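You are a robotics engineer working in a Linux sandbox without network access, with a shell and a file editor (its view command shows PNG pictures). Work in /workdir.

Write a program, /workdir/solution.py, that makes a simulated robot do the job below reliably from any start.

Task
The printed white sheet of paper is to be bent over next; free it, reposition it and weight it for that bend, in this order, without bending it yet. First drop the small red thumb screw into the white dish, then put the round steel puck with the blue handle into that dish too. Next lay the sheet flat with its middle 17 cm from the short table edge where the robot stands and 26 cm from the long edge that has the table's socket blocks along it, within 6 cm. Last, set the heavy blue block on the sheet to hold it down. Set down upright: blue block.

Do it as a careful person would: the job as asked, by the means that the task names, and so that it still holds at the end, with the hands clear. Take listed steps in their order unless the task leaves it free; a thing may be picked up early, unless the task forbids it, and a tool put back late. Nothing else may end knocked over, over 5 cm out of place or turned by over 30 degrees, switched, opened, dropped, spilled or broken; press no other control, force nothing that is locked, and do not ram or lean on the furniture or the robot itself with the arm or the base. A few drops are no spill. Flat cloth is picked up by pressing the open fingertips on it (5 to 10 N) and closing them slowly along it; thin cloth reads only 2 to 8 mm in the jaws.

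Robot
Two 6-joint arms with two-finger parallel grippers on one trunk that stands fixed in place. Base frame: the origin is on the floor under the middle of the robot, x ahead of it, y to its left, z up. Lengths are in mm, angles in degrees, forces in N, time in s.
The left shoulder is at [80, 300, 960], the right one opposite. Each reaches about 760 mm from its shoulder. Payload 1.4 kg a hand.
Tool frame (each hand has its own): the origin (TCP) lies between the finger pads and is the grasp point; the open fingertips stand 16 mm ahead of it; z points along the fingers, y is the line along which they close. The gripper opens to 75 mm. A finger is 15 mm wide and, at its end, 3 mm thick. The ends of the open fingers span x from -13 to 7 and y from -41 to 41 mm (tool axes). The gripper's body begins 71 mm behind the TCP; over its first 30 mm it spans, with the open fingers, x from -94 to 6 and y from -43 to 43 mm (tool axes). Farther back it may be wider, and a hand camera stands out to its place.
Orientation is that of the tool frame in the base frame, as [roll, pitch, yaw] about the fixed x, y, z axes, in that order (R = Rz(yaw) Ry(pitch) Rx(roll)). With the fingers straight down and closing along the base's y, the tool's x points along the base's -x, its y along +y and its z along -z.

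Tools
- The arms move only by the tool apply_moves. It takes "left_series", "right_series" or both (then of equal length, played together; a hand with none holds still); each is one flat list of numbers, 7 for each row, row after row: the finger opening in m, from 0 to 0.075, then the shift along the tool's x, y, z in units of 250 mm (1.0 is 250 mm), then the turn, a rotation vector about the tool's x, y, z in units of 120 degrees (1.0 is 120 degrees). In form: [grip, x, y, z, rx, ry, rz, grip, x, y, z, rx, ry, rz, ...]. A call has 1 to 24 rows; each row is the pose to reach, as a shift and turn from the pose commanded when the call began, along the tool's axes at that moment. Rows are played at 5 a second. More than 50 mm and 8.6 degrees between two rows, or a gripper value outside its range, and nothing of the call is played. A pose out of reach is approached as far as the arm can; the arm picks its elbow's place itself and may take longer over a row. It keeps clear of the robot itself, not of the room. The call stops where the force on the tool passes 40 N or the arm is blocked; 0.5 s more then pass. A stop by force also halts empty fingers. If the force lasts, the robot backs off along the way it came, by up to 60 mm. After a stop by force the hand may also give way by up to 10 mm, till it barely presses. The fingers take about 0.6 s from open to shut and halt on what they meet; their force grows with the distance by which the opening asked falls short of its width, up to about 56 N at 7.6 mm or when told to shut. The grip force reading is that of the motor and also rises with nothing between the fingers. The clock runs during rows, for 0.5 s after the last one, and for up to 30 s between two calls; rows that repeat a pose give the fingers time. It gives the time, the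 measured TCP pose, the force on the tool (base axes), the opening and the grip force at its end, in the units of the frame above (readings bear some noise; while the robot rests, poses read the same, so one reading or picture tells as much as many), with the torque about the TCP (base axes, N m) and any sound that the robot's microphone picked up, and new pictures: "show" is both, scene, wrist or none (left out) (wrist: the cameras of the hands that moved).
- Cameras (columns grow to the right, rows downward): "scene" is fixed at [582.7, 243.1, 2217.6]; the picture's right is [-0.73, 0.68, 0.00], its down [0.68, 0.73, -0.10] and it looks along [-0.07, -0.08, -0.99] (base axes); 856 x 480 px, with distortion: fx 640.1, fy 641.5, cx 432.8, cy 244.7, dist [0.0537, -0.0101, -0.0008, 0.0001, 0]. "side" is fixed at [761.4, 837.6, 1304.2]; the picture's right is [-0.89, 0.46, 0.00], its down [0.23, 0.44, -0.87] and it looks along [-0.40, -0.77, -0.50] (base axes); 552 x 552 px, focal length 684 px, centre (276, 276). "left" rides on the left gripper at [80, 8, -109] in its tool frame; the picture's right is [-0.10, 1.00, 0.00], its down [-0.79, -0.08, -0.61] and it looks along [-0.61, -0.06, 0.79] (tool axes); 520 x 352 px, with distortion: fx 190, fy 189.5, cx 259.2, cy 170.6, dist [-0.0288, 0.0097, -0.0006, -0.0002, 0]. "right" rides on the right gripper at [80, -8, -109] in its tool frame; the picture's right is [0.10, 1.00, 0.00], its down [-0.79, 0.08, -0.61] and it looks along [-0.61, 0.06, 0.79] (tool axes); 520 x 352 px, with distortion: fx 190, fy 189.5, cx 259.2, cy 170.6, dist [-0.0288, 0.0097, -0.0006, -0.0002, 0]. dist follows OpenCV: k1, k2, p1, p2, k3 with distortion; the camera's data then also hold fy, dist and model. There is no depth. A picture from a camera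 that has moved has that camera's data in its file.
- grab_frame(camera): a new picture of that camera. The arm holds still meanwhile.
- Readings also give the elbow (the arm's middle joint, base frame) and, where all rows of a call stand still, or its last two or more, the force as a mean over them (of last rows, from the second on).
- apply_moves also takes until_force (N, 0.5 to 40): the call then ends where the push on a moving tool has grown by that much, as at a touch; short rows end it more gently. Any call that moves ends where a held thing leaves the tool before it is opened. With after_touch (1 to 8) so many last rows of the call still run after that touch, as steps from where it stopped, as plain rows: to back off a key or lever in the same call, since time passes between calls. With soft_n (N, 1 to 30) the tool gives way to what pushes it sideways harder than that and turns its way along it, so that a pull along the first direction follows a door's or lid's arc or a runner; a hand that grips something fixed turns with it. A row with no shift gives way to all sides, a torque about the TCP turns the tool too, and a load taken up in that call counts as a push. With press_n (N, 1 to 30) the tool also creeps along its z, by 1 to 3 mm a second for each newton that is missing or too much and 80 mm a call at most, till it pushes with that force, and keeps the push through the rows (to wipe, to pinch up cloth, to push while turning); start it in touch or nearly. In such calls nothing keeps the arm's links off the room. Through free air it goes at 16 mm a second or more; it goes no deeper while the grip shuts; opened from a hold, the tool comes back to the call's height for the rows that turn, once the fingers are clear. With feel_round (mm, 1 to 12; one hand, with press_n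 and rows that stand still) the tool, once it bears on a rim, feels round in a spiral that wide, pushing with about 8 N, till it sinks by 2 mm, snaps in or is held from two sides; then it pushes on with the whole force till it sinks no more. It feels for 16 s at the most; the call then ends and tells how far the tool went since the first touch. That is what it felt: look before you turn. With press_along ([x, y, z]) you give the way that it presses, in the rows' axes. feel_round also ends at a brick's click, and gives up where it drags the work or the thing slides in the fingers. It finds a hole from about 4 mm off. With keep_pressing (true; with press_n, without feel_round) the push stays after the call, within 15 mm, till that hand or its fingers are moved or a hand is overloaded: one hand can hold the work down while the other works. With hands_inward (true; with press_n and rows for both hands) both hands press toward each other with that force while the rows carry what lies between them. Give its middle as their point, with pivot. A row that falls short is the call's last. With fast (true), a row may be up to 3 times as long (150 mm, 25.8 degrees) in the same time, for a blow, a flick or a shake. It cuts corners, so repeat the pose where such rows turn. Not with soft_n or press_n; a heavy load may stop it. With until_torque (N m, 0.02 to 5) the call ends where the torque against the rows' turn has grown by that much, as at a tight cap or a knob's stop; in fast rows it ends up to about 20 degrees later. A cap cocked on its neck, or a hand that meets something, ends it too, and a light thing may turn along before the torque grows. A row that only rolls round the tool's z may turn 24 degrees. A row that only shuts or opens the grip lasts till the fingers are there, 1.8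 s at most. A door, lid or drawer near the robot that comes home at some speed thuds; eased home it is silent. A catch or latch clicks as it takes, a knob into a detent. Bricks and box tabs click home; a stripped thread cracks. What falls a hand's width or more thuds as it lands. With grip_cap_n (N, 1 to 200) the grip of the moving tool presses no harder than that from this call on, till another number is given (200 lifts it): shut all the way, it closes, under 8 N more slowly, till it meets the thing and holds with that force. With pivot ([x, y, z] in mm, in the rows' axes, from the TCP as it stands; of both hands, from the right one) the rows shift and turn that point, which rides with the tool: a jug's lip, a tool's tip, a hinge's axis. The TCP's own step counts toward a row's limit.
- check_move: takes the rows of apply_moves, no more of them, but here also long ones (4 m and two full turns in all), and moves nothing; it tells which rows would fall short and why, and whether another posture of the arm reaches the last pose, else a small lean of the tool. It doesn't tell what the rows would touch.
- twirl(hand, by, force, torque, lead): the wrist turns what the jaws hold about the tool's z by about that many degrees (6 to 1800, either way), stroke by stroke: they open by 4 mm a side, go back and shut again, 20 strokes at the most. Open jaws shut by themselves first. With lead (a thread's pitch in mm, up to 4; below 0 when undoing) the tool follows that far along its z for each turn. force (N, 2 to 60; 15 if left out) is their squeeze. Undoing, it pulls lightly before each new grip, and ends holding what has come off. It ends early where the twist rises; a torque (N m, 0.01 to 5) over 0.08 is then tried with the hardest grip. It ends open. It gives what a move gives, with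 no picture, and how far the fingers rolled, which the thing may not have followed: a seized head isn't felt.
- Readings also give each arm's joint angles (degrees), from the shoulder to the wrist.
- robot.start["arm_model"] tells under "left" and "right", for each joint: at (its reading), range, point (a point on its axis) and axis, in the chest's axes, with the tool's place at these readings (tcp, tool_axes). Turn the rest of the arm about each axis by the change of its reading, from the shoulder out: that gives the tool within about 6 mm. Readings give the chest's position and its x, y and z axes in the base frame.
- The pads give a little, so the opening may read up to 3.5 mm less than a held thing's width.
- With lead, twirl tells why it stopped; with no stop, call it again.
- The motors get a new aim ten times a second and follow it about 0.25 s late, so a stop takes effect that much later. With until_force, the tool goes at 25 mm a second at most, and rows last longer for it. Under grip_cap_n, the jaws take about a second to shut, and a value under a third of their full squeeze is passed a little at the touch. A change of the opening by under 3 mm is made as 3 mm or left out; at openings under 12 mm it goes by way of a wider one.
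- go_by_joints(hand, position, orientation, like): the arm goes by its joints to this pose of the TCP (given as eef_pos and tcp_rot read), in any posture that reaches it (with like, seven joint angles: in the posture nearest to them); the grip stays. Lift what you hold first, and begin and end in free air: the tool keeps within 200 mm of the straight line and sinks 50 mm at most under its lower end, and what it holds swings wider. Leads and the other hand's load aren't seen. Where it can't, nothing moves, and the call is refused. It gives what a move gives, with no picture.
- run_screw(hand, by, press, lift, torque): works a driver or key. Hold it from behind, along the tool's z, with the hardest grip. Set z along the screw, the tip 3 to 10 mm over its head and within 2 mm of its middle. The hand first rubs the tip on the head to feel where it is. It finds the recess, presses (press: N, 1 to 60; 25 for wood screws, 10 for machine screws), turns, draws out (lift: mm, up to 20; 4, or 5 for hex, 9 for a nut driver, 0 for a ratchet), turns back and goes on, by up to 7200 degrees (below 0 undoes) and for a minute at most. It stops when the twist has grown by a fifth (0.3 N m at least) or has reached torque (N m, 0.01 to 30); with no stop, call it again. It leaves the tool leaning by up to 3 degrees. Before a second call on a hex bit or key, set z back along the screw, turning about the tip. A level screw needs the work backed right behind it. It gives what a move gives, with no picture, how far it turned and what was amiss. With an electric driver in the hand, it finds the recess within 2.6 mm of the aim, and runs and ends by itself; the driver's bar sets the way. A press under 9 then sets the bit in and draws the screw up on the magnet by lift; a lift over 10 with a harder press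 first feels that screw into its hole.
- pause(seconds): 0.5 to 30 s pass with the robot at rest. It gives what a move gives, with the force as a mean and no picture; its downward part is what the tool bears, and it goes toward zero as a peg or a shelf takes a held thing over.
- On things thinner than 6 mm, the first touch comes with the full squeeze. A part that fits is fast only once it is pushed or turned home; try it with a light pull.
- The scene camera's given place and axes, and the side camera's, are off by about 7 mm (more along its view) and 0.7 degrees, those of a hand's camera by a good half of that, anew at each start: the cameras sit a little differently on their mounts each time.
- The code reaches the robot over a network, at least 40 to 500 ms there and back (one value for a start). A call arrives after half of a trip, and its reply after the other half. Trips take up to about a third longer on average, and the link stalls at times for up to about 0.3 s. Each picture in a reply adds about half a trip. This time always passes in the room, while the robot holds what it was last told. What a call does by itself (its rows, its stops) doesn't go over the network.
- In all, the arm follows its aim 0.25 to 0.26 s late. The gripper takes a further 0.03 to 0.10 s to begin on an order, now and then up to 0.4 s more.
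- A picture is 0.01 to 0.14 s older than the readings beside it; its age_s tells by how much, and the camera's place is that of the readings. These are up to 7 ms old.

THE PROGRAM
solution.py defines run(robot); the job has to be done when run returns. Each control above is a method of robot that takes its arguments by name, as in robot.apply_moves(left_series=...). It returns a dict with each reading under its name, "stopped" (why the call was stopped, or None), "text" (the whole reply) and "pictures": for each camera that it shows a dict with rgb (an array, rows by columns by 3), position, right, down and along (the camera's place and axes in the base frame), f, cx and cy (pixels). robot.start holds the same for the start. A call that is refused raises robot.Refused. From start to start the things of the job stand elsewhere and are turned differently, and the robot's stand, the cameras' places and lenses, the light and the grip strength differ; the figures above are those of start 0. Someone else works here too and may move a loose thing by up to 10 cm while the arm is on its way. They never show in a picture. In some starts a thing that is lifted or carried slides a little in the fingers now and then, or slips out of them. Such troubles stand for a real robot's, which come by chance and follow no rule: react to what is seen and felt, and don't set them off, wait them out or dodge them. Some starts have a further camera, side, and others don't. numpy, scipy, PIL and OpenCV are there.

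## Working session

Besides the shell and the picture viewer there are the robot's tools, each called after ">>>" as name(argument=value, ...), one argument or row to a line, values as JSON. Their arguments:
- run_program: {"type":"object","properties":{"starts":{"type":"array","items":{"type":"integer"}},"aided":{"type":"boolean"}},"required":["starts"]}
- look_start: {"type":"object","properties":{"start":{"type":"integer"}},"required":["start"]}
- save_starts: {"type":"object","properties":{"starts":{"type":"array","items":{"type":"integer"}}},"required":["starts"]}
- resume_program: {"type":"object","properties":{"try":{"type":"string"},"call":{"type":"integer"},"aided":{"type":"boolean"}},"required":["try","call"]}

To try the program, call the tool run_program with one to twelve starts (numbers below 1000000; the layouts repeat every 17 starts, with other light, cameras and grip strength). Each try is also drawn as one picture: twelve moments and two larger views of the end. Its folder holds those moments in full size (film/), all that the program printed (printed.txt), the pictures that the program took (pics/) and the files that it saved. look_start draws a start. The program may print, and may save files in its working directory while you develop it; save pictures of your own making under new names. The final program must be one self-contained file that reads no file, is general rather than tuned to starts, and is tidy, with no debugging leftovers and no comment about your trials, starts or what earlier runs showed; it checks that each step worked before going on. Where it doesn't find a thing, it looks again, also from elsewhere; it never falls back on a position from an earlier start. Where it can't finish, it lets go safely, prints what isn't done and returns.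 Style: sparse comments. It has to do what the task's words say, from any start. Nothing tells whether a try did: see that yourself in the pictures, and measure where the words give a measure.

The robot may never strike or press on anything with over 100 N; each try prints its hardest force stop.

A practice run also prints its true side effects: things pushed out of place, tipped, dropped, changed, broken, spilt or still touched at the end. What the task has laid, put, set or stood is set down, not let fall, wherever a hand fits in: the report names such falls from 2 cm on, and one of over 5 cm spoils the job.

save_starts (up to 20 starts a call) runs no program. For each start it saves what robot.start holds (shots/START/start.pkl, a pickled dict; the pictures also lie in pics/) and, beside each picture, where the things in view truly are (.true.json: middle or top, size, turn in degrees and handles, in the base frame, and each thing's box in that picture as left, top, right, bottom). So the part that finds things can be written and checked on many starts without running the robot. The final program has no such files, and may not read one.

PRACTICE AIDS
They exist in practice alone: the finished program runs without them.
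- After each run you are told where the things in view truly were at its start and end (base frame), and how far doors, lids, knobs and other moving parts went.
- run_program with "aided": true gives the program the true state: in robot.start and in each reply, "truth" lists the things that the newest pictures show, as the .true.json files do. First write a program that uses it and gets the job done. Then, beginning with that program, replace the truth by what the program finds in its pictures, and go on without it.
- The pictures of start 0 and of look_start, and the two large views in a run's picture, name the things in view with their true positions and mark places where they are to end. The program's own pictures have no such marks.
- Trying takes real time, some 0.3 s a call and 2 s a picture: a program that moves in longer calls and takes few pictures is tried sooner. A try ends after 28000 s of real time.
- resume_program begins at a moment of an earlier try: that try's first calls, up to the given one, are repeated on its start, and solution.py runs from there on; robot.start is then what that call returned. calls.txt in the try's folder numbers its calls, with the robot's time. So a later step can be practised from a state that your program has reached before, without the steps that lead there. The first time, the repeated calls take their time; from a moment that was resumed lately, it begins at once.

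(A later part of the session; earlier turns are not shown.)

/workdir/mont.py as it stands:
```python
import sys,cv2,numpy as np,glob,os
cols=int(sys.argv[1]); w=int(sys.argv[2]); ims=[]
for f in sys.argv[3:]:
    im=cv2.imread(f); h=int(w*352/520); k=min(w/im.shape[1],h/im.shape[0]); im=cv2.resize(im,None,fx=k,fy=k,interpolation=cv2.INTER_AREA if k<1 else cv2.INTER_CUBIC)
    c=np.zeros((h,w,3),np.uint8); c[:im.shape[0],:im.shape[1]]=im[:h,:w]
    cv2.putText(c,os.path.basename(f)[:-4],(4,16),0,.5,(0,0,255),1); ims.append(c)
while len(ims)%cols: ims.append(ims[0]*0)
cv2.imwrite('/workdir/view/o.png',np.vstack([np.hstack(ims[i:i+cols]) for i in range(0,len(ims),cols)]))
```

```bash
cd /workdir; sed 's/  */ /g; s/\[ /[/g; s/mount.*pos/pos/' runs/007_start4/log.txt | awk '/^82 look/{f=1} f' | grep -v "screw\|puck\|stage" | cut -c1-135; grep " dish" runs/007_start4/log.txt | head -4 | cut -c1-110
```

```text
82 look 0 (28, 137) off [5.6 26.7 4.3] tw [-4. -2. 2.2] pos [613.6 293.6 861.2]
 block [625.3 299.8 822. ] yaw 124 up mis 2.0 err [-10.7 32.8] z [800.0, 855.0] yaw 124.0 tilt 0
 by direction [0.1 0.7 0.6]
83 l t139 dp [1.8 -1. -11.8] pos [615.5 294.3 851.4] lag [-2.2 -1.5 5.2] tilt 32.2 F [-4.5, 0.5, 0.3] g 74.8 0.0 
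84 look 0 (30, 142) off [5.6 27.3 4.9] tw [-4. -2. 2.2] pos [615.5 294.3 851.4]
 block [627.3 299.8 822. ] yaw 123 up mis 2.0 err [-8.7 32.8] z [800.0, 855.0] yaw 124.0 tilt 0
 by direction [-0.9 1.3 -0.2]
85 l t141 dp [8.1 2.9 -16.2] pos [623.6 297.9 834.4] lag [-1.3 -2.1 4.7] tilt 32.1 F [-12.9, 1.4, 0.4] g 74.8 0.0 
86 look 0 (27, 119) off [4.7 28.6 4.7] tw [-4. -2. 2.2] pos [623.6 297.9 834.4]
 block [629.4 301.1 822. ] yaw 123 up mis 1.8 err [-6.6 34.1] z [800.0, 855.0] yaw 124.0 tilt 0
 by direction [-1.3 1. -1.1]
87 l t142 dp [3.8 2. -5.3] pos [626.3 300.9 828. ] lag [-1.2 -2.1 4.7] tilt 32.1 F [-7.7, -0.8, 0.7] g 74.8 0.1 
88 l t144 dp [0. 0. 0.] pos [626.7 302.1 830.6] lag [-0.8 -0.9 7.3] tilt 32.4 F [-8.4, 0.3, 0.7] g 50.5 57.6 
89 l t145 dp [-0.2 0.2 20. ] pos [624.8 302.3 833.4] lag [-2.6 -0.9 -9.9] tilt 31.7 F [-0.1, -1.0, -3.1] g 49.9 55.5 
90 l t147 dp [1.7 0. 17.2] pos [618.3 302.9 835.3] lag [-10.8 -0.3 -25.2] tilt 30.2 F [-2.3, 0.5, -6.1] g 49.9 55.9 
91 l t148 dp [8.2 -0.6 15.3] pos [617. 303.1 835.4] lag [-20.3 0.4 -40.4] tilt 30.0 F [9.6, -1.2, -5.6] g 49.9 55.4 
92 l t149 dp [9.5 -0.8 15.2] pos [613.4 303.3 837.2] lag [-33.5 1.4 -53.8] tilt 29.3 F [12.5, -1.7, -8.6] g 49.9 56.0 
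93 l t154 dp [-102.7 -263.9 13.4] pos [512.6 60. 852.6] lag [-31.6 22. -51.8] tilt 29.7 F [-4.9, 2.9, -9.2] g 49.9 55.7 
94 look 0 (33, 142) off [3.5 29.6 3.6] tw [-4. -2. 2.2] pos [512.6 60. 852.6]
95 l t156 dp [-1.9 -20.6 -10. ] pos [509.7 40.6 845.8] lag [-32.5 23.2 -48.6] tilt 31.6 F [-1.9, 1.5, -7.3] g 49.9 56.1 
96 l t157 dp [1. -1.2 -15.2] pos [509.2 40.9 829. ] lag [-34. 24.6 -50.2] tilt 32.1 F [-0.1, -0.1, -7.9] g 49.9 56.1 
97 l t158 dp [0. 0. -5.] pos [511.2 39.5 827.9] lag [-32. 23.2 -46.3] tilt 32.8 F [-2.0, 1.8, -6.1] g 49.9 55.3 
98 l t159 dp [0. 0. -5.] pos [512.3 38.7 827.6] lag [-30.9 22.4 -41.6] tilt 33.2 F [1.7, -0.3, -5.1] g 49.9 55.2 
99 l t160 dp [0. 0. -5.] pos [514.9 37.5 827.2] lag [-28.3 21.2 -37. ] tilt 34.2 F [2.0, -1.4, -2.6] g 49.9 55.2 
 AT RELEASE block [515. 37.9 796.6] yaw 0 up mis 0.0 err [2. 41.9] z [800.0, 858.0] yaw 60.0 tilt 3
101 l t162 dp [0. 0. 0.] pos [537.6 22.6 849.5] lag [-5.6 6.3 -14.7] tilt 41.6 F [-0.4, -0.2, -2.0] g 74.8 0.0 
102 l t164 dp [-11.5 6.7 60. ] pos [531.8 25.9 911.7] lag [0.1 3. -12.4] tilt 43.0 F [0.3, 0.0, -3.2] g 74.8 0.1 
103 l t168 dp [-253.1 534.4 28.3] pos [279.3 555.4 953.3] lag [0.7 -2. 0.9] tilt 16.1 F [-0.9, -2.3, -1.1] g 74.8 0.1 
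 92.53222 sheet [566.9 -230.4 800. ] yaw 12 up mis 0.0 err [0.9 2.6] z None yaw None tilt None
 [82.5 32.2] dish [459.7 222.6 851. ] yaw 0 up mis 0.0 err [0.7 0.6] z [800.0, 852.0] yaw 179.0 tilt 0
 block [512.9 -2.6 822. ] yaw 60 up mis 1.0 err [-0.1 1.4] z [800.0, 855.0] yaw 59.0 tilt 0
PICK block right 59.97027176334594 26 10.96676816912433
105 r t176 dp [202.7 512.6 -30.8] pos [485.9 -54.7 923.3] lag [15.7 -0.5 -37.8] tilt 26.0 F [-8.6, -3.9, -2.2] g 75.1 0.0 
106 look 100 (100, 195) off [3. -2.7 -3.1] tw [-1.1 0.9 -3.8] pos [489.7 -62.2 920.9]
 block [513. -2.5 822. ] yaw 60 up mis 0.8 err [-0. 1.5] z [800.0, 855.0] yaw 59.0 tilt 0
107 r t178 dp [8.1 33.8 -42.9] pos [495.4 -28.9 878.1] lag [13.3 -1.1 -37.7] tilt 26.0 F [-4.7, -3.2, -1.1] g 75.1 0.0 
108 look 65 (65, 186) off [3.7 -2.8 -3.6] tw [-1.3 0.8 -3.9] pos [496.1 -29. 877.6]
 block [513.3 -2.4 822. ] yaw 60 up mis 0.7 err [0.3 1.6] z [800.0, 855.0] yaw 59.0 tilt 0
109 r t179 dp [10.6 15.2 -27.6] pos [506.6 -12.8 850.3] lag [13.2 -0. -37.4] tilt 25.7 F [-6.6, -4.6, -0.6] g 75.1 0.0 
110 look 0 (53, 180) off [3.7 -2.8 -3.6] tw [-1.3 0.8 -3.9] pos [506.6 -12.8 850.3]
 block [513. -2.6 822. ] yaw 59 up mis 1.5 err [-0. 1.4] z [800.0, 855.0] yaw 59.0 tilt 0
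 by direction [0.2 0. 0.1]
111 r t181 dp [4.4 6.7 -15.4] pos [511.3 -6.9 835.1] lag [13.4 -0.9 -37.2] tilt 26.0 F [-4.3, -3.5, -1.1] g 75.1 0.1 
112 look 0 (32, 157) off [3.9 -2.8 -3.5] tw [-1.3 0.8 -3.9] pos [511.3 -6.9 835.1]
 block [512.1 -3.7 822. ] yaw 61 up mis 2.2 err [-0.9 0.3] z [800.0, 855.0] yaw 59.0 tilt 0
 by direction [0.7 0.2 0.8]
113 r t183 dp [1.3 4.2 -7.9] pos [513.5 -1.9 828. ] lag [13.5 -0.3 -37.2] tilt 26.0 F [-5.5, -4.7, -0.1] g 75.1 0.0 
114 r t184 dp [0. 0. 0.] pos [513.7 -2.2 828. ] lag [13.7 -0.6 -37.2] tilt 25.9 F [-7.6, -4.4, -0.5] g 58.0 59.1 
115 r t186 dp [0.1 -0. 20. ] pos [508.4 -6.2 830.3] lag [8.4 -4.6 -54.9] tilt 24.1 F [-9.6, -6.9, -4.7] g 58.0 58.8 
116 r t187 dp [5.4 4. 17.7] pos [505.9 -7.4 832.2] lag [0.5 -9.7 -70.7] tilt 22.9 F [0.1, -0.7, -7.3] g 58.0 59.1 
117 r t188 dp [7.9 5.2 15.8] pos [507.7 -6.6 832.6] lag [-5.5 -14.1 -86.1] tilt 23.4 F [2.5, 0.9, -8.6] g 58.0 59.0 
118 r t190 dp [6.1 4.4 15.4] pos [510.9 -3.2 835.4] lag [-8.4 -15.1 -98.7] tilt 24.5 F [11.8, 7.3, -10.3] g 58.0 59.5 
119 r t194 dp [56.5 -227.1 12.6] pos [559.8 -215. 852.6] lag [-16. 0.3 -94.1] tilt 25.2 F [-5.1, -0.7, -11.3] g 58.0 59.0 
120 r t195 dp [7.6 -15.3 -12.6] pos [569. -230.2 849.7] lag [-14.3 0.4 -84.4] tilt 27.0 F [8.6, 2.0, -8.8] g 58.0 59.0 
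121 r t197 dp [-1.6 -0.1 -21.7] pos [566.3 -231. 833.6] lag [-15.4 -0.3 -78.8] tilt 26.3 F [-2.7, -0.5, -7.7] g 58.0 58.9 
122 r t198 dp [0. 0. -5.] pos [567.7 -230.6 830.1] lag [-14. 0.1 -77.3] tilt 26.5 F [0.9, 0.2, -6.8] g 58.0 58.8 
123 r t199 dp [0. 0. -5.] pos [569.1 -230.5 829.8] lag [-12.6 0.2 -72.6] tilt 26.8 F [1.7, 0.4, -4.7] g 58.0 58.7 
124 r t200 dp [0. 0. -5.] pos [569.3 -230.4 829.5] lag [-12.4 0.3 -67.9] tilt 26.9 F [4.9, 1.2, -2.1] g 58.0 58.8 
125 r t201 dp [0. 0. -5.] pos [569.2 -230.3 829.2] lag [-12.5 0.4 -63.2] tilt 26.9 F [5.3, 1.2, 0.0] g 58.0 59.0 
 AT RELEASE block [569.2 -230.1 801.2] yaw 0 up mis 0.0 err [6.2 -2.1] z [800.0, 855.0] yaw 7.0 tilt 0
127 r t202 dp [0. 0. 0.] pos [592.1 -227.2 840.8] lag [10.4 3.5 -51.6] tilt 32.9 F [3.1, 1.3, -1.6] g 74.8 0.0 
128 r t205 dp [-10.8 -1.4 61.8] pos [585. -228.5 903.9] lag [14.1 3.7 -50.3] tilt 33.7 F [3.8, 0.5, -2.1] g 74.8 0.1 
129 r t208 dp [-306.3 -332.1 36.1] pos [280.7 -559.4 949.5] lag [16.1 4.9 -40.8] tilt 16.0 F [1.3, 1.5, 0.3] g 74.8 0.0 
 92.48567 sheet [566.9 -230.4 800. ] yaw 12 up mis 0.0 err [0.9 1.6] z None yaw None tilt None
 [82.2 32.5] dish [459.7 222.6 851. ] yaw 0 up mis 0.0 err [0.7 0.6] z [800.0, 852.0] yaw 179.0 tilt 0
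 block [564.4 -228.3 822. ] yaw 8 up mis 1.7 err [1.4 -0.3] z [800.0, 855.0] yaw 7.0 tilt 0
      [89.2 35.8] dish [462.9 220.4 851. ] yaw 0 up mis 0.0 err [-0.1  0.4] z [800.0, 852.0] yaw -177.0 tilt 0
      [64.3 33.1] dish [464.1 245.5 851. ] yaw 0 up mis 0.0 err [ 1.1 25.5] z [800.0, 852.0] yaw -177.0 tilt 0
      [85.9 36.6] dish [462.8 220.3 851. ] yaw 0 up mis 0.0 err [-0.2  0.3] z [800.0, 852.0] yaw -177.0 tilt 0
      [48.2 34.7] dish [462.9 246.7 851. ] yaw 0 up mis 0.0 err [-0.1 26.7] z [800.0, 852.0] yaw -177.0 tilt 0
```

```bash
cd /workdir; P=runs/007_start4/pics; python3 mont.py 3 520 $P/004_r*.png $P/018_l*.png $P/022_l*.png $P/028_l*.png $P/033_l*.png $P/052_l*.png $P/063_l*.png $P/076_l*.png $P/082_l*.png
```

```text
[ WARN:0@0.008] global loadsave.cpp:275 findDecoder imread_('runs/007_start4/pics/004_r*.png'): can't open/read file: check file path/integrity
Traceback (most recent call last):
  File "/workdir/mont.py", line 4, in <module>
    im=cv2.imread(f); h=int(w*352/520); k=min(w/im.shape[1],h/im.shape[0]); im=cv2.resize(im,None,fx=k,fy=k,interpolation=cv2.INTER_AREA if k<1 else cv2.INTER_CUBIC)
                                                ^^^^^^^^
AttributeError: 'NoneType' object has no attribute 'shape'
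```

View /workdir/view/o.png

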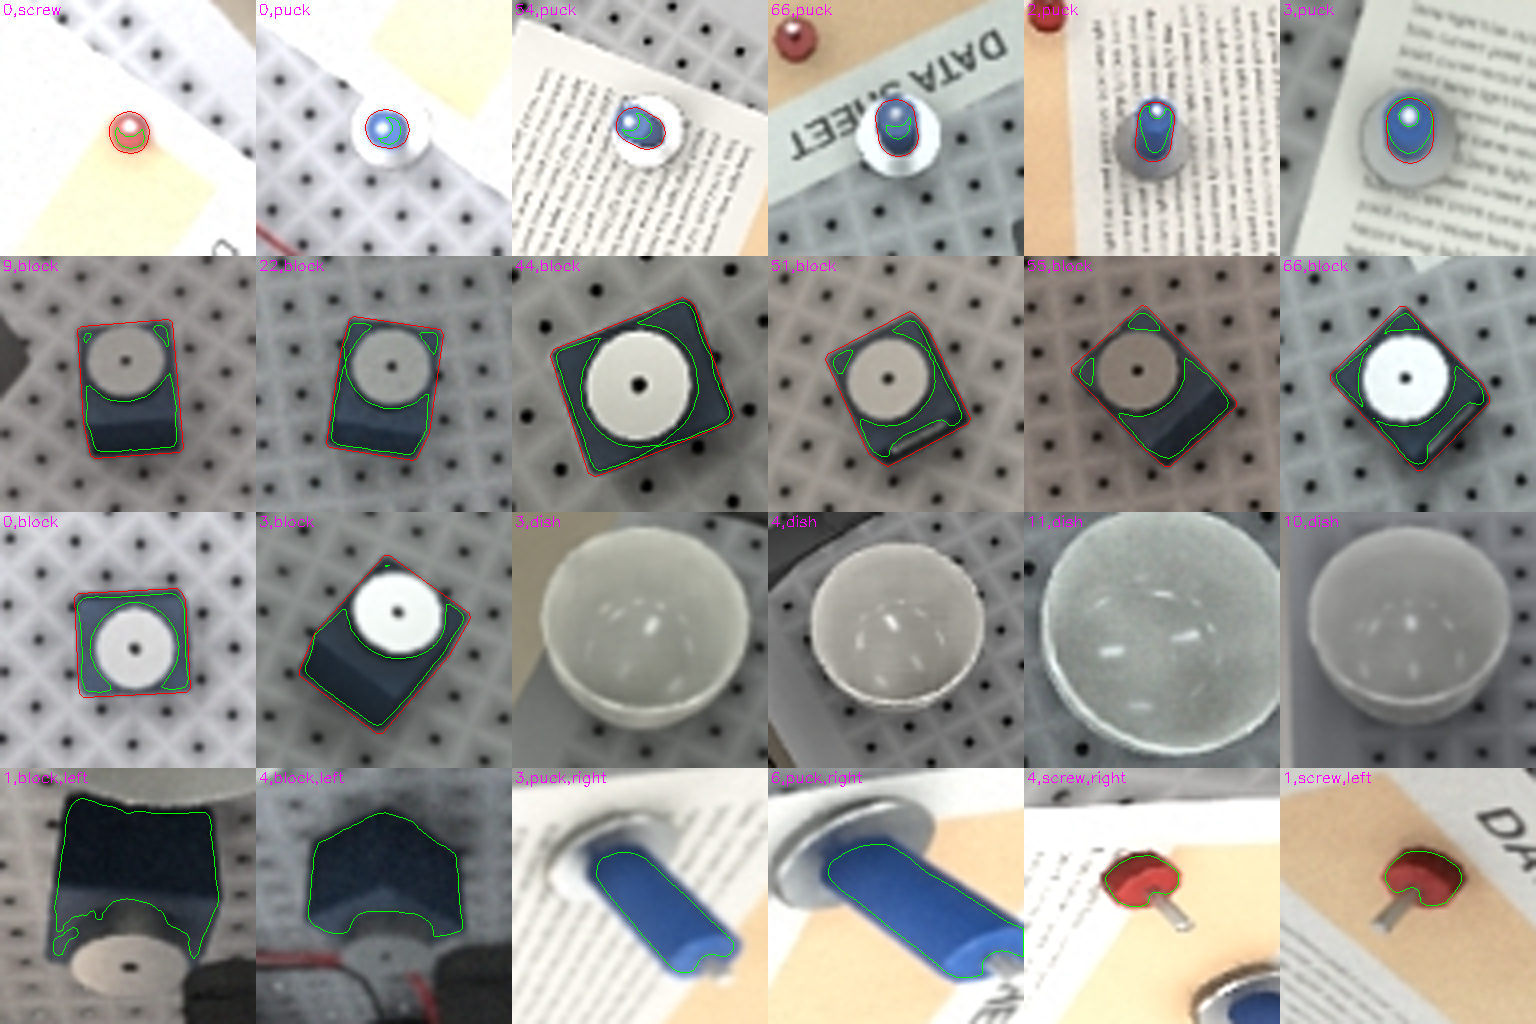

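```bash
cd /workdir && cat build.py && cat src/a_vision.py
```

```text
import sys
s=''.join(open(f'/workdir/src/{n}.py').read() for n in ('a_vision','b_hand','c_job'))
if 'final' in sys.argv: s=''.join(l for l in s.splitlines(True) if '#DEV' not in l)
else:
    s+='\n\n'+open('/workdir/src/dev.py').read()
    for a in sys.argv[1:]: s+='\n\n'+open(a).read()
open('/workdir/solution.py','w').write(s); compile(s,'solution.py','exec')
"""Clear a sheet of paper, slide it to its place and weight it with a block.

The table's grid of holes serves as a ruler: every camera is located against it,
which removes the errors of the camera mounts and of the arms' own readings.
Lengths are in mm and angles in degrees, in the base frame unless said otherwise.
"""
from dataclasses import dataclass
from itertools import product

import cv2
import numpy as np
from numpy.linalg import norm
from scipy import ndimage
from scipy.optimize import least_squares
from scipy.spatial import cKDTree
from scipy.spatial.transform import Rotation

TABLE_Z = 800.0
PITCH = 25.0
WORK_DEPTH = 400.0
GOAL_FROM_CORNER = np.array([170.0, 260.0])
SHEET_HALF = np.array([105.0, 148.5])
DISH_RADIUS, DISH_HEIGHT, DISH_FLOOR = 46.5, 52.0, 7.0
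UP = np.array([0.0, 0.0, 1.0])


def turn(vector):
    return Rotation.from_rotvec(vector, degrees=True).as_matrix()


def turn_vector(matrix):
    return Rotation.from_matrix(matrix).as_rotvec(degrees=True)


def bearing(vector):
    return np.degrees(np.arctan2(vector[1], vector[0]))


def wrap(value, period):
    return (value + period / 2) % period - period / 2


def circle(count):
    angles = np.linspace(0, 2 * np.pi, count, endpoint=False)
    return np.c_[np.cos(angles), np.sin(angles)]


def cylinder(radius, low, high):
    return np.array([[*(radius * xy), z] for xy in circle(20) for z in (low, high)])


def bevelled_box(half, bevel):
    corners = np.array(list(product((-1, 1), repeat=3)))
    return np.vstack([corners * (np.array(half) - bevel * (1 - face)) for face in np.eye(3)])


@dataclass
class Kind:
    body: np.ndarray    # the coloured part, about its own middle
    rests: list         # ways to lie on the table, upright first: (turn, height of that middle)
    radius: float
    height: float


KINDS = {
    "screw": Kind(cylinder(11, -4.5, 4.5), [([0, 0, 0], 4.5), ([0, 114, 0], 12)], 12, 28),
    "puck": Kind(cylinder(10, -19.5, 19.5), [([0, 0, 0], 24.5), ([0, 107, 0], 15.5)], 22, 50),
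    "block": Kind(bevelled_box([25, 29, 22], 2), [([0, 0, 0], 22)], 37, 55),
}


@dataclass
class Thing:
    pos: np.ndarray
    yaw: float = 0.0
    upright: bool = True
    misfit: float = 0.0


# ---------------------------------------------------------------- cameras

class View:
    """A picture with its lens and the pose of its camera."""

    def __init__(self, picture):
        self.rgb = picture["rgb"][..., :3].astype(np.float32)
        self.grey = np.log(self.rgb.mean(2) + 15)
        self.white = np.full(3, 145.0)
        self.pos = np.array(picture["position"], float)
        axes = np.array([picture["right"], picture["down"], picture["along"]], float).T
        self.axes = turn(turn_vector(axes))
        self.focal = np.array([picture["f"], picture.get("fy", picture["f"])], float)
        self.centre = np.array([picture["cx"], picture["cy"]], float)
        self.dist = np.array(picture.get("dist", np.zeros(5)), float)
        self.holes = np.zeros((0, 3))

    def lens(self, local):
        depth = np.maximum(local[..., 2], 1.0)
        x, y = np.clip(local[..., 0] / depth, -9, 9), np.clip(local[..., 1] / depth, -9, 9)
        k1, k2, p1, p2, k3 = self.dist
        r2 = np.minimum(x * x + y * y, 3.5)
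        gain = 1 + r2 * (k1 + r2 * (k2 + r2 * k3))
        u = x * gain + 2 * p1 * x * y + p2 * (r2 + 2 * x * x)
        v = y * gain + p1 * (r2 + 2 * y * y) + 2 * p2 * x * y
        return np.stack([u, v], -1) * self.focal + self.centre

    def project(self, points):
        return self.lens((np.asarray(points, float) - self.pos) @ self.axes)

    def rays(self, pixels):
        matrix = np.eye(3)
        matrix[:2, :2], matrix[:2, 2] = np.diag(self.focal), self.centre
        flat = cv2.undistortPoints(np.array(pixels, float).reshape(-1, 1, 2), matrix, self.dist)[:, 0]
        return np.c_[flat, np.ones(len(flat))] @ self.axes.T

    def on_level(self, pixels, height=0.0):
        rays = self.rays(pixels)
        return self.pos + rays * (TABLE_Z + height - self.pos[2]) / np.minimum(rays[:, 2:], -1e-3)

    def shows(self, points, border=1):
        pixels = self.project(points)
        return np.all((pixels >= border) & (pixels < np.array(self.grey.shape[::-1]) - 1 - border), -1)

    def sample(self, image, points):
        pixels = self.project(points).astype(np.float32)
        return cv2.remap(image, pixels[..., 0], pixels[..., 1], cv2.INTER_LINEAR,
                         borderMode=cv2.BORDER_REPLICATE)


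def level_grid(low, high, step, height=0.0):
    x, y = np.meshgrid(np.arange(low[0], high[0], step), np.arange(low[1], high[1], step), indexing="ij")
    return np.stack([x, y, np.full(x.shape, TABLE_Z + height)], -1)


def dark_dots(view):
    """Pixels of small round dark spots, the clearest first."""
    response = 0
    for sigma in (1.2, 2.0):
        smooth = cv2.GaussianBlur(view.grey, (0, 0), sigma)
        uu, vv, uv = (cv2.Sobel(smooth, -1, *order) / 4 for order in ((2, 0), (0, 2), (1, 1)))
        response = response + sigma ** 2 / 2 * ((uu + vv) / 2 - 1.15 * np.hypot((uu - vv) / 2, uv))
    peaks = (response == ndimage.maximum_filter(response, 5)) & (response > 0.018)
    peaks &= cv2.GaussianBlur(view.grey, (0, 0), 4) > np.log(75)
    v, u = np.array(np.nonzero(peaks[2:-2, 2:-2])) + 2
    top = response[v, u]

    def offset(before, after):
        return 0.5 * (before - after) / np.minimum(before - 2 * top + after, -1e-9)

    pixels = np.c_[u + offset(response[v, u - 1], response[v, u + 1]),
                   v + offset(response[v - 1, u], response[v + 1, u])]
    return pixels[np.argsort(-top)]


def grid_guesses(rays, height, doubt):
    """Camera poses (turn, place over a hole) that put most of the rays on a square grid."""
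    scales, yaws = np.linspace(-0.012, 0.012, 17) * doubt, np.radians(np.linspace(-doubt, doubt, 21))
    warps = np.exp(scales[:, None] + 1j * yaws).ravel()
    weights = np.linspace(1, 0.4, len(rays), dtype=np.float32)
    guesses = []
    for tilt in product(np.linspace(-doubt, doubt, 13), repeat=2):
        tipped = rays @ turn([*tilt, 0]).T
        spots = (tipped[:, 0] + 1j * tipped[:, 1]) * height / np.maximum(-tipped[:, 2], 1e-3)
        phase = (warps[:, None] * spots * (2 * np.pi / PITCH)).astype(np.complex64)
        waves = np.array([np.cos(p) @ weights + 1j * (np.sin(p) @ weights) for p in (phase.real, phase.imag)])
        scores = np.abs(waves).prod(0)
        k = scores.argmax()
        rotation = turn_vector(turn(UP * np.angle(warps[k], deg=True)) @ turn([*tilt, 0]))
        place = -np.angle(waves[:, k]) * PITCH / (2 * np.pi)
        guesses.append((scores[k], np.r_[rotation, place, height * abs(warps[k])]))
    return [pose for _, pose in sorted(guesses, key=lambda guess: -guess[0])[:4]]


def fit_to_grid(view, grid_origin, doubt, reach):
    """Correct the view's pose by the table's holes; False if too few are seen."""
    pixels = dark_dots(view)
    if len(pixels) < 24:
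        return False
    spots = view.on_level(pixels)
    near = (norm(spots - view.pos, axis=1) < reach) & np.all(np.abs(spots[:, :2] - [610, 0]) < [280, 600], 1)
    if near.sum() < 24:
        return False
    pixels = pixels[near]
    rays = view.rays(pixels)
    best_pose, best_holes = None, []
    for pose in grid_guesses(rays[:70], view.pos[2] - TABLE_Z, doubt):
        for tolerance, count in ((5, 70), (4, None), (3, None), (2.5, None)):
            turned = rays[:count] @ turn(pose[:3]).T
            spots = pose[3:5] + turned[:, :2] * pose[5] / np.maximum(-turned[:, 2:], 1e-3)
            hit = norm(wrap(spots, PITCH), axis=1) < tolerance
            if hit.sum() < 10:
                break
            holes = np.c_[np.round(spots[hit] / PITCH) * PITCH, np.zeros(hit.sum())]
            seen = pixels[:count][hit]
            fit = least_squares(lambda p: (view.lens((holes - p[3:]) @ turn(p[:3]) @ view.axes) - seen).ravel(),
                                pose, loss="cauchy", f_scale=0.4, max_nfev=30)
            pose = fit.x
        else:
            holes = holes[norm(fit.fun.reshape(-1, 2), axis=1) < 0.7]
            if len(holes) > len(best_holes):
                best_pose, best_holes = pose, holes
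    view.dev = (len(best_holes), len(pixels))  #DEV
    if len(best_holes) < max(22, 0.3 * len(pixels)) or np.abs(best_pose[:3]).max() > 1.3 * doubt:
        return False
    shift = wrap(best_pose[3:5] + grid_origin - view.pos[:2], PITCH)
    view.pos = np.r_[view.pos[:2] + shift, TABLE_Z + best_pose[5]]
    view.axes = turn(best_pose[:3]) @ view.axes
    view.holes = best_holes + view.pos - best_pose[3:]
    view.white = np.median(view.sample(view.rgb, view.holes[None] + [PITCH / 2, PITCH / 4, 0])[0], 0)
    return True


FINGER_TIP = np.array([5.7, 39.5, 14.0])
FINGER_OUTLINE = np.array([[-20, 0], [-14, -1.2], [-8, -1.8], [-1, -1.7], [0, -0.9], [0, 0.8],
                           [-2, 2.7], [-8, 7.9], [-20, 17.9]])


def fit_mount(view, place, axes):
    """The camera's place in the tool frame, from the open fingertips, and how well they matched."""
    step, corner = 0.25, np.array([-16.75, -8.5])
    shape = np.ones((88, 112), np.float32)
    cv2.fillPoly(shape, [np.round((FINGER_OUTLINE - corner)[:, ::-1] / step).astype(np.int32)], 0)
    shape = cv2.GaussianBlur(shape, (0, 0), 2.5)
    plane = level_grid([-28, 17], [28, 73], step, FINGER_TIP[2] - TABLE_Z)
    lines, through, scores = 0, 0, []
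    for mirror in ([1, 1, 1], [1, -1, 1]):
        patch = view.sample(view.grey, (plane * mirror - place) @ axes @ view.axes.T + view.pos)
        _, score, _, (column, row) = cv2.minMaxLoc(cv2.matchTemplate(patch, shape, cv2.TM_CCOEFF_NORMED))
        ray = (plane[row, column] - [*corner, 0]) * mirror - place
        across = np.eye(3) - np.outer(ray, ray) / (ray @ ray)
        lines, through = lines + across, through + across @ (FINGER_TIP * mirror)
        scores.append(score)
    return np.linalg.solve(lines, through), min(scores)


# ---------------------------------------------------------------- finding things

def find_table_edge(view, axis, sign):
    """The coordinate at which the top ends, beyond its last line of holes."""
    if not len(view.holes):
        return None
    lines, counts = np.unique(np.round(sign * view.holes[:, axis], 1), return_counts=True)
    if counts.max() < 3:
        return None
    last = lines[counts >= 3].max()
    holes = view.holes[np.abs(sign * view.holes[:, axis] - last) < 1]
    steps = np.arange(33.0, 72.0)
    points = holes[:, None] + sign * np.eye(3)[axis] * steps[:, None]
    points = points[view.shows(points).all(1)]
    if len(points) < 2:
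        return None
    profile = np.median(np.log(view.sample(view.rgb, points) + 15), 0)
    change = profile[6:] - profile[:-6]
    strength = np.abs(change.mean(1)) + 2 * np.abs(change[:, 0] - change[:, 2])
    strength = ndimage.gaussian_filter1d(strength, 1.5)
    return sign * (last + steps[3 + strength.argmax()]) if strength.max() > 0.12 else None


def colour_margin(view, name):
    """Positive where the picture has the colour of the named thing."""
    r, g, b = np.moveaxis(cv2.GaussianBlur(view.rgb, (0, 0), 0.7) / view.white.astype(np.float32), 2, 0)
    if name == "screw":
        return np.minimum(r - 2 * g + b, r - g) - 0.2
    if name == "puck":
        return np.minimum(b - 1.15 * r - 0.15, b - g - 0.17)
    return np.minimum.reduce([b - 1.15 * r - 0.035, 0.3 * (0.85 - g), 0.3 - (b - g)])


def coloured_patches(view, name):
    """Outlines, in pixels, of the patches of the thing's colour, the largest first."""
    margin = cv2.resize(colour_margin(view, name), None, fx=3, fy=3, interpolation=cv2.INTER_LINEAR)
    mask = cv2.morphologyEx((margin > 0).astype(np.uint8), cv2.MORPH_OPEN, np.ones((3, 3), np.uint8))
    contours = cv2.findContours(mask, cv2.RETR_EXTERNAL, cv2.CHAIN_APPROX_SIMPLE)[0]
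    outlines = [(contour[:, 0].astype(np.float32) - 1) / 3 for contour in contours]
    return sorted((o for o in outlines if cv2.contourArea(o) > 3), key=cv2.contourArea, reverse=True)


def fit_outline(view, outline, kind, rest, floor):
    """Lay the body on the table so that its picture has the given outline."""
    tipped, height = kind.rests[rest]
    body = kind.body @ turn(tipped).T
    sides = circle(32).T
    extents = (outline @ sides).max(0)
    start = view.on_level((outline.min(0) + outline.max(0)) / 2, floor + height)[0]
    pixel_size = (start - view.pos) @ view.axes[:, 2] / view.focal[0]

    def misfit(p):
        drawn = view.project(body @ turn(UP * p[2]).T + [p[0], p[1], start[2]])
        return np.r_[(drawn @ sides).max(0) + p[3] - extents, np.full(8, p[3])] * pixel_size

    round_body = len(body) == 40
    yaws = range(0, 360, 60) if rest else [0] if round_body else range(0, 180, 30)
    fit = min((least_squares(misfit, [*start[:2], yaw, 0], loss="soft_l1", max_nfev=25) for yaw in yaws),
              key=lambda f: f.cost)
    return Thing(np.r_[fit.x[:2], start[2]], fit.x[2], rest == 0, np.abs(fit.fun).mean())


def find_coloured(view, name, low, high, floor=0.0):
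    """The best match for the screw, the puck or the block within the given bounds."""
    kind, found = KINDS[name], []
    patches = coloured_patches(view, name)
    while patches and cv2.contourArea(patches[0]) > 14:
        parts = [patches.pop(0)]
        spot = view.on_level((parts[0].min(0) + parts[0].max(0)) / 2, floor + kind.rests[0][1])[0]
        if np.any(spot[:2] < low) or np.any(spot[:2] > high):
            continue
        drawn = cv2.convexHull(view.project(kind.body + spot).astype(np.float32))
        others = []
        for patch in patches:
            belongs = cv2.minEnclosingCircle(np.vstack(parts + [patch]))[1] < cv2.minEnclosingCircle(drawn)[1]
            (parts if belongs else others).append(patch)
        patches = others
        if 0.15 < sum(map(cv2.contourArea, parts)) / max(cv2.contourArea(drawn), 1) < 3:
            found += [fit_outline(view, np.vstack(parts), kind, rest, floor) for rest in range(len(kind.rests))]
    view.found = found  #DEV
    found = [thing for thing in found if thing.misfit < 1.5 + 0.08 * kind.radius]
    return min(found, key=lambda t: t.misfit if t.upright else 1.5 * t.misfit + 0.4, default=None)


def find_dish(view, low, high):
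    """The bright ring of the rim's size, at the rim's height, that hides the holes behind it."""
    step, border = 2.0, 29
    points = level_grid(np.array(low) - border * step, np.array(high) + border * step, step, DISH_HEIGHT - 1)
    shown = view.shows(points)
    grey = cv2.GaussianBlur(view.sample(view.grey, points), (0, 0), 0.7)
    slope = np.array(np.gradient(grey)) * shown
    slope /= np.hypot(norm(slope, axis=0), 0.015)
    offsets = np.mgrid[-border:border + 1, -border:border + 1] * step
    radius = np.maximum(norm(offsets, axis=0), 1)
    ring = np.exp(-0.5 * ((radius - DISH_RADIUS - 2) / 1.5) ** 2)
    score = -sum(cv2.filter2D(slope[k], -1, ring / ring.sum() * offsets[k] / radius) for k in (0, 1))

    colour = view.rgb / view.white
    plain = ((colour.min(2) > 0.55) & (colour.max(2) < 1.35 * colour.min(2))).astype(np.float32)
    inside = (radius < DISH_RADIUS - 4).astype(np.float32)
    score *= cv2.filter2D(view.sample(plain, points) * shown, -1, inside / inside.sum()) > 0.5
    if len(view.holes):
        holes = view.on_level(view.project(view.holes), DISH_HEIGHT - 1)
        score *= cKDTree(holes).query(points, k=2)[0][..., 1] > DISH_RADIUS - 4

    score, points = score[border:-border, border:-border], points[border:-border, border:-border]
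    best = np.unravel_index(score.argmax(), score.shape)
    view.dev = (score[best], score[norm(points - points[best], axis=2) > 25].max(initial=0))  #DEV
    if score[best] < 0.36:
        return None
    weights = np.maximum(score - 0.8 * score[best], 0) * (norm(points - points[best], axis=2) < 8)
    return Thing(np.tensordot(weights, points, 2) / weights.sum())


def find_sheet(view, low, high):
    """The rectangle of the sheet's size that hides the holes and is brighter than its surround."""
    step = 3.0
    middle = np.r_[(np.array(low) + high) / 2, TABLE_Z]
    half = norm(np.array(high) - low) / 2 + SHEET_HALF[1]
    square = level_grid([-half] * 2, [half] * 2, step, -TABLE_Z)
    bare = np.zeros_like(view.grey)
    for cell in view.project(view.holes[:, None] + np.c_[circle(8) * PITCH / 2, np.zeros(8)]):
        cv2.fillConvexPoly(bare, np.round(cell).astype(np.int32), 1)
    best_score, best = 0, None
    for yaw in np.arange(-90, 90, 2.0):
        points = square @ turn(UP * yaw).T + middle
        grey = view.sample(view.grey, points)
        shown = view.shows(points)
        sides = []
        for axis in (0, 1):
            band = ndimage.uniform_filter1d(grey, 9, 1 - axis)
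            rise = sum(np.roll(band, -k, axis) - np.roll(band, k, axis) for k in (1, 2)) / 2
            rise = np.tanh(rise / 0.3) * shown
            rise = ndimage.uniform_filter1d(rise, int(SHEET_HALF[1 - axis] / step) * 2 - 1, 1 - axis)
            reach = round(SHEET_HALF[axis] / step)
            sides += [np.roll(rise, reach, axis), -np.roll(rise, -reach, axis)]
        score = np.sqrt(np.maximum(sides, 0)).mean(0)
        score *= np.all((points[..., :2] > low) & (points[..., :2] < high), -1)
        score -= ndimage.uniform_filter(view.sample(bare, points), (2 * SHEET_HALF / step).astype(int) - 6)
        at = np.unravel_index(score.argmax(), score.shape)
        if score[at] > best_score:
            best_score, best = score[at], Thing(points[at], yaw)
    view.dev = best_score  #DEV
    return best if best_score > 0.45 else None
```

```bash
cd /workdir && cat src/b_hand.py && cat src/dev.py
```

```text
# ---------------------------------------------------------------- the hands

OPEN = 75.0
TRAVEL_Z = TABLE_Z + 120
ARM_STRETCH = 500.0


class Trouble(Exception):
    """A step did not go as planned."""


def tool_axes(heading, tilt):
    """Fingers down, then tilted up toward the heading; they close along a level line."""
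    return turn(UP * heading) @ turn([0, -tilt, 0]) @ np.diag([-1.0, 1.0, -1.0])


def ahead(heading):
    return turn(UP * heading)[:, 0]


def hand_outline(gap):
    """Points on the underside of the fingers, the body and the camera, in the tool frame."""
    finger = [(6, 3, 16), (-12, 3, 16), (6, 8, -10), (-30, 6, -8), (6, 15, -35), (-55, 10, -35),
              (6, 24, -55), (-95, 8, -50)]
    points = [(x, side * (gap / 2 + y), z) for x, y, z in finger for side in (-1, 1)]
    points += [(x, y, z) for x, z in ((88, -106), (104, -122)) for y in (-20, 20)]
    return np.array(points + [(6, 0, -60), (45, 0, -118), (-145, 0, -135)], float)


class Hand:
    """One arm; pos and axes are its readings, corrected by what its camera last saw."""

    def __init__(self, robot, side):
        self.robot, self.side = robot, side
        joints = np.array(robot.start["arm_model"][side]["point"]) + robot.start["chest position"]
        self.base = np.r_[joints[0, :2], joints[1, 2]]
        self.offset, self.twist = np.zeros(3), np.eye(3)
        self.grip, self.load = OPEN, None
        self.read(robot.start)
        self.aim_axes = self.read_axes
        view = View(robot.start["pictures"][side])
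        self.camera_place = self.read_axes.T @ (view.pos - self.read_pos)
        self.camera_axes = self.read_axes.T @ view.axes
        self.mounts = []

    def read(self, reply):
        self.read_pos = np.array(reply[f"{self.side}_eef_pos"], float)
        self.read_axes = Rotation.from_euler("xyz", reply[f"{self.side}_tcp_rot"], degrees=True).as_matrix()
        self.gap = reply[f"{self.side}_finger_gap"]

    @property
    def pos(self):
        return self.read_pos + self.offset

    @property
    def axes(self):
        return self.read_axes @ self.twist

    @property
    def mount(self):
        return np.median(self.mounts, 0) if self.mounts else self.camera_place

    def stretch(self, pos, axes):
        """Distance from shoulder to wrist at this pose; infinite if the wrist cannot take it."""
        axes = axes @ self.twist.T
        centre = pos - self.offset + axes @ [-44.5, 0, -166] - self.base
        outward = ahead(bearing(centre))
        along = np.array([axes[:, 2] @ outward, axes[2, 2]])
        wrist = np.array([centre @ outward - 20, centre[2]]) - 74 * along / norm(along)
        distance = norm(wrist)
        forearm = bearing(wrist) - np.degrees(np.arccos(min(distance / 516, 1))) - 14
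        if abs(forearm - bearing(along)) > 82 or abs(wrap(bearing(axes[:, 1]) - 90 - bearing(outward), 360)) > 100:
            return np.inf
        return distance

    def move(self, *poses, grip=None, pace=30.0, hold=0, **options):
        """Go through the (position, axes) poses at up to `pace` mm a row."""
        self.grip = self.grip if grip is None else grip
        stops = [(self.pos, self.axes), *poses]
        places = np.array([np.r_[pos - self.pos, turn_vector(axes @ self.axes.T)] for pos, axes in stops])
        legs = np.diff(places, axis=0)
        times = np.r_[0, np.cumsum(np.maximum(norm(legs[:, :3], axis=1) / pace, norm(legs[:, 3:], axis=1) / 6) + 1e-6)]
        count = int(np.ceil(times[-1]))
        speeds = np.r_[0.3, 0.7, np.ones(count - 2), 0.7, 0.3] if count > 1 else np.ones(2)
        moments = np.r_[np.cumsum(speeds) / speeds.sum(), np.ones(hold)] * times[-1]
        rows = np.array([np.interp(moments, times, column) for column in places.T]).T
        origin, first_axes = np.zeros(3), self.aim_axes
        for batch in np.array_split(rows, np.ceil(len(rows) / 24)):
            series = []
            for row in batch:
                axes = turn(row[3:]) @ first_axes
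                series += [self.grip / 1000, *(self.aim_axes.T @ (row[:3] - origin) / 250),
                           *(turn_vector(self.aim_axes.T @ axes) / 120)]
            reply = self.robot.apply_moves(**{f"{self.side}_series": [float(v) for v in series]}, **options)
            self.read(reply)
            dev_move(self, batch[-1, :3] - origin, reply, len(batch))  #DEV
            origin, self.aim_axes = batch[-1, :3], axes
            if reply["stopped"]:
                self.aim_axes = self.read_axes
                raise Trouble(f"the {self.side} arm stopped: {reply['stopped']}")

    def shift(self, vector, **options):
        self.move((self.pos + vector, self.axes), **options)

    def set_grip(self, gap, **options):
        self.shift(np.zeros(3), grip=min(gap, OPEN), hold=3, **options)

    def look(self, grid_origin, picture=None):
        """A picture from the hand's camera; where it shows the holes, they correct the pose."""
        if picture is None:
            reply = self.robot.grab_frame(camera=self.side)
            picture = reply["pictures"][self.side]
            dev_frame(reply)  #DEV
        view = View(picture)
        if self.gap > OPEN - 1:
            mount, score = fit_mount(view, self.camera_place, self.camera_axes)
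            if score > 0.8:
                self.mounts.append(mount)
        view.pos, view.axes = self.pos + self.axes @ self.mount, self.axes @ self.camera_axes
        dev_view(self, view)  #DEV
        if any(fit_to_grid(view, grid_origin, doubt, 450) for doubt in (4, 11)):
            self.twist = self.read_axes.T @ view.axes @ self.camera_axes.T
            self.offset = view.pos - self.axes @ self.mount - self.read_pos
        dev_look(self, view)  #DEV
        return view

    def park(self):
        """Up, and out to the side of the table."""
        heading = 50 * np.sign(self.base[1])
        home = np.r_[(self.base + 340 * ahead(heading))[:2], TRAVEL_Z + 20]
        if norm(self.pos - home) > 40:
            inward = -ahead(bearing(self.pos - self.base))
            above = self.pos + (UP + 0.25 * inward) * max(home[2] - self.pos[2], 0)
            self.move((above, self.axes), (home, tool_axes(heading, 15)), pace=40)

import pickle, copy
np.set_printoptions(precision=1, suppress=True, linewidth=250)
NM = dict(screw='thumb screw', puck='polishing puck', block='riser block', dish='porcelain dish', sheet='data sheet')
DEV = dict(truth={}, n=0, log=open('log.txt', 'w'), views=[])
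def dlog(*a):
    print(*a, file=DEV['log'], flush=True)
def dev_frame(r):
    DEV['n'] += 1
    t = r.get('truth') or []
    if isinstance(t, dict): t = t.get('things', [])
    for x in t: DEV['truth'][x['name']] = x
def dev_move(h, dp, r, n):
    DEV['n'] += 1
    h.cp = getattr(h, 'cp', np.array(h.robot.start[h.side + '_eef_pos'])) + dp
    extra = {k: v for k, v in r.items() if not k.startswith(('left', 'right', 'chest', 'text', 'time', 'pictures', 'truth', 'stopped'))}
    dlog(DEV['n'], h.side[0], 't%.0f' % r['time_s'], 'dp', dp, 'pos', h.pos, 'lag', h.read_pos - h.cp, 'tilt %.1f' % np.degrees(np.arccos(-h.axes[2, 2])), 'F', r[h.side + '_wrist_force'], 'g', h.gap, r[h.side + '_finger_force'], r['stopped'] or '', extra or '')
    if r['stopped']: h.cp = h.read_pos.copy()
def dev_view(h, v):
    v.prior = (v.pos.copy(), v.axes.copy()); v.dev = None
def dev_look(h, v):
    DEV['views'].append(dict(n=DEV['n'], side=h.side if h else 'scene', prior=getattr(v, 'prior', None), pos=v.pos.copy(), axes=v.axes.copy(), white=v.white, holes=v.holes, truth=copy.deepcopy(DEV['truth']), tcp=h and (h.pos, h.axes), read=h and (h.read_pos, h.read_axes), load=h and h.load and h.load.name))
    pickle.dump(DEV['views'], open('views.pkl', 'wb'))
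    if h: dlog(DEV['n'], '   look', len(v.holes), v.dev, 'off', h.offset, 'tw', turn_vector(h.twist), 'mount', h.mount, len(h.mounts), 'pos', h.pos)
def dev_thing(name, t, tag=''):
    T = DEV['truth'].get(NM[name])
    if DEV['views']: DEV['views'][-1].setdefault('asked', []).append(name)
    if t is None: return dlog('     ', tag, name, 'NONE', T and T['centre'])
    dlog('     ', tag, name, t.pos, 'yaw %.0f' % t.yaw, 'up' if t.upright else 'LYING', 'mis %.1f' % t.misfit, *(('err', t.pos[:2] - T['centre'][:2], 'z', T.get('foot_top_z'), 'yaw', T.get('yaw'), 'tilt', T.get('tilt')) if T else ()))
```

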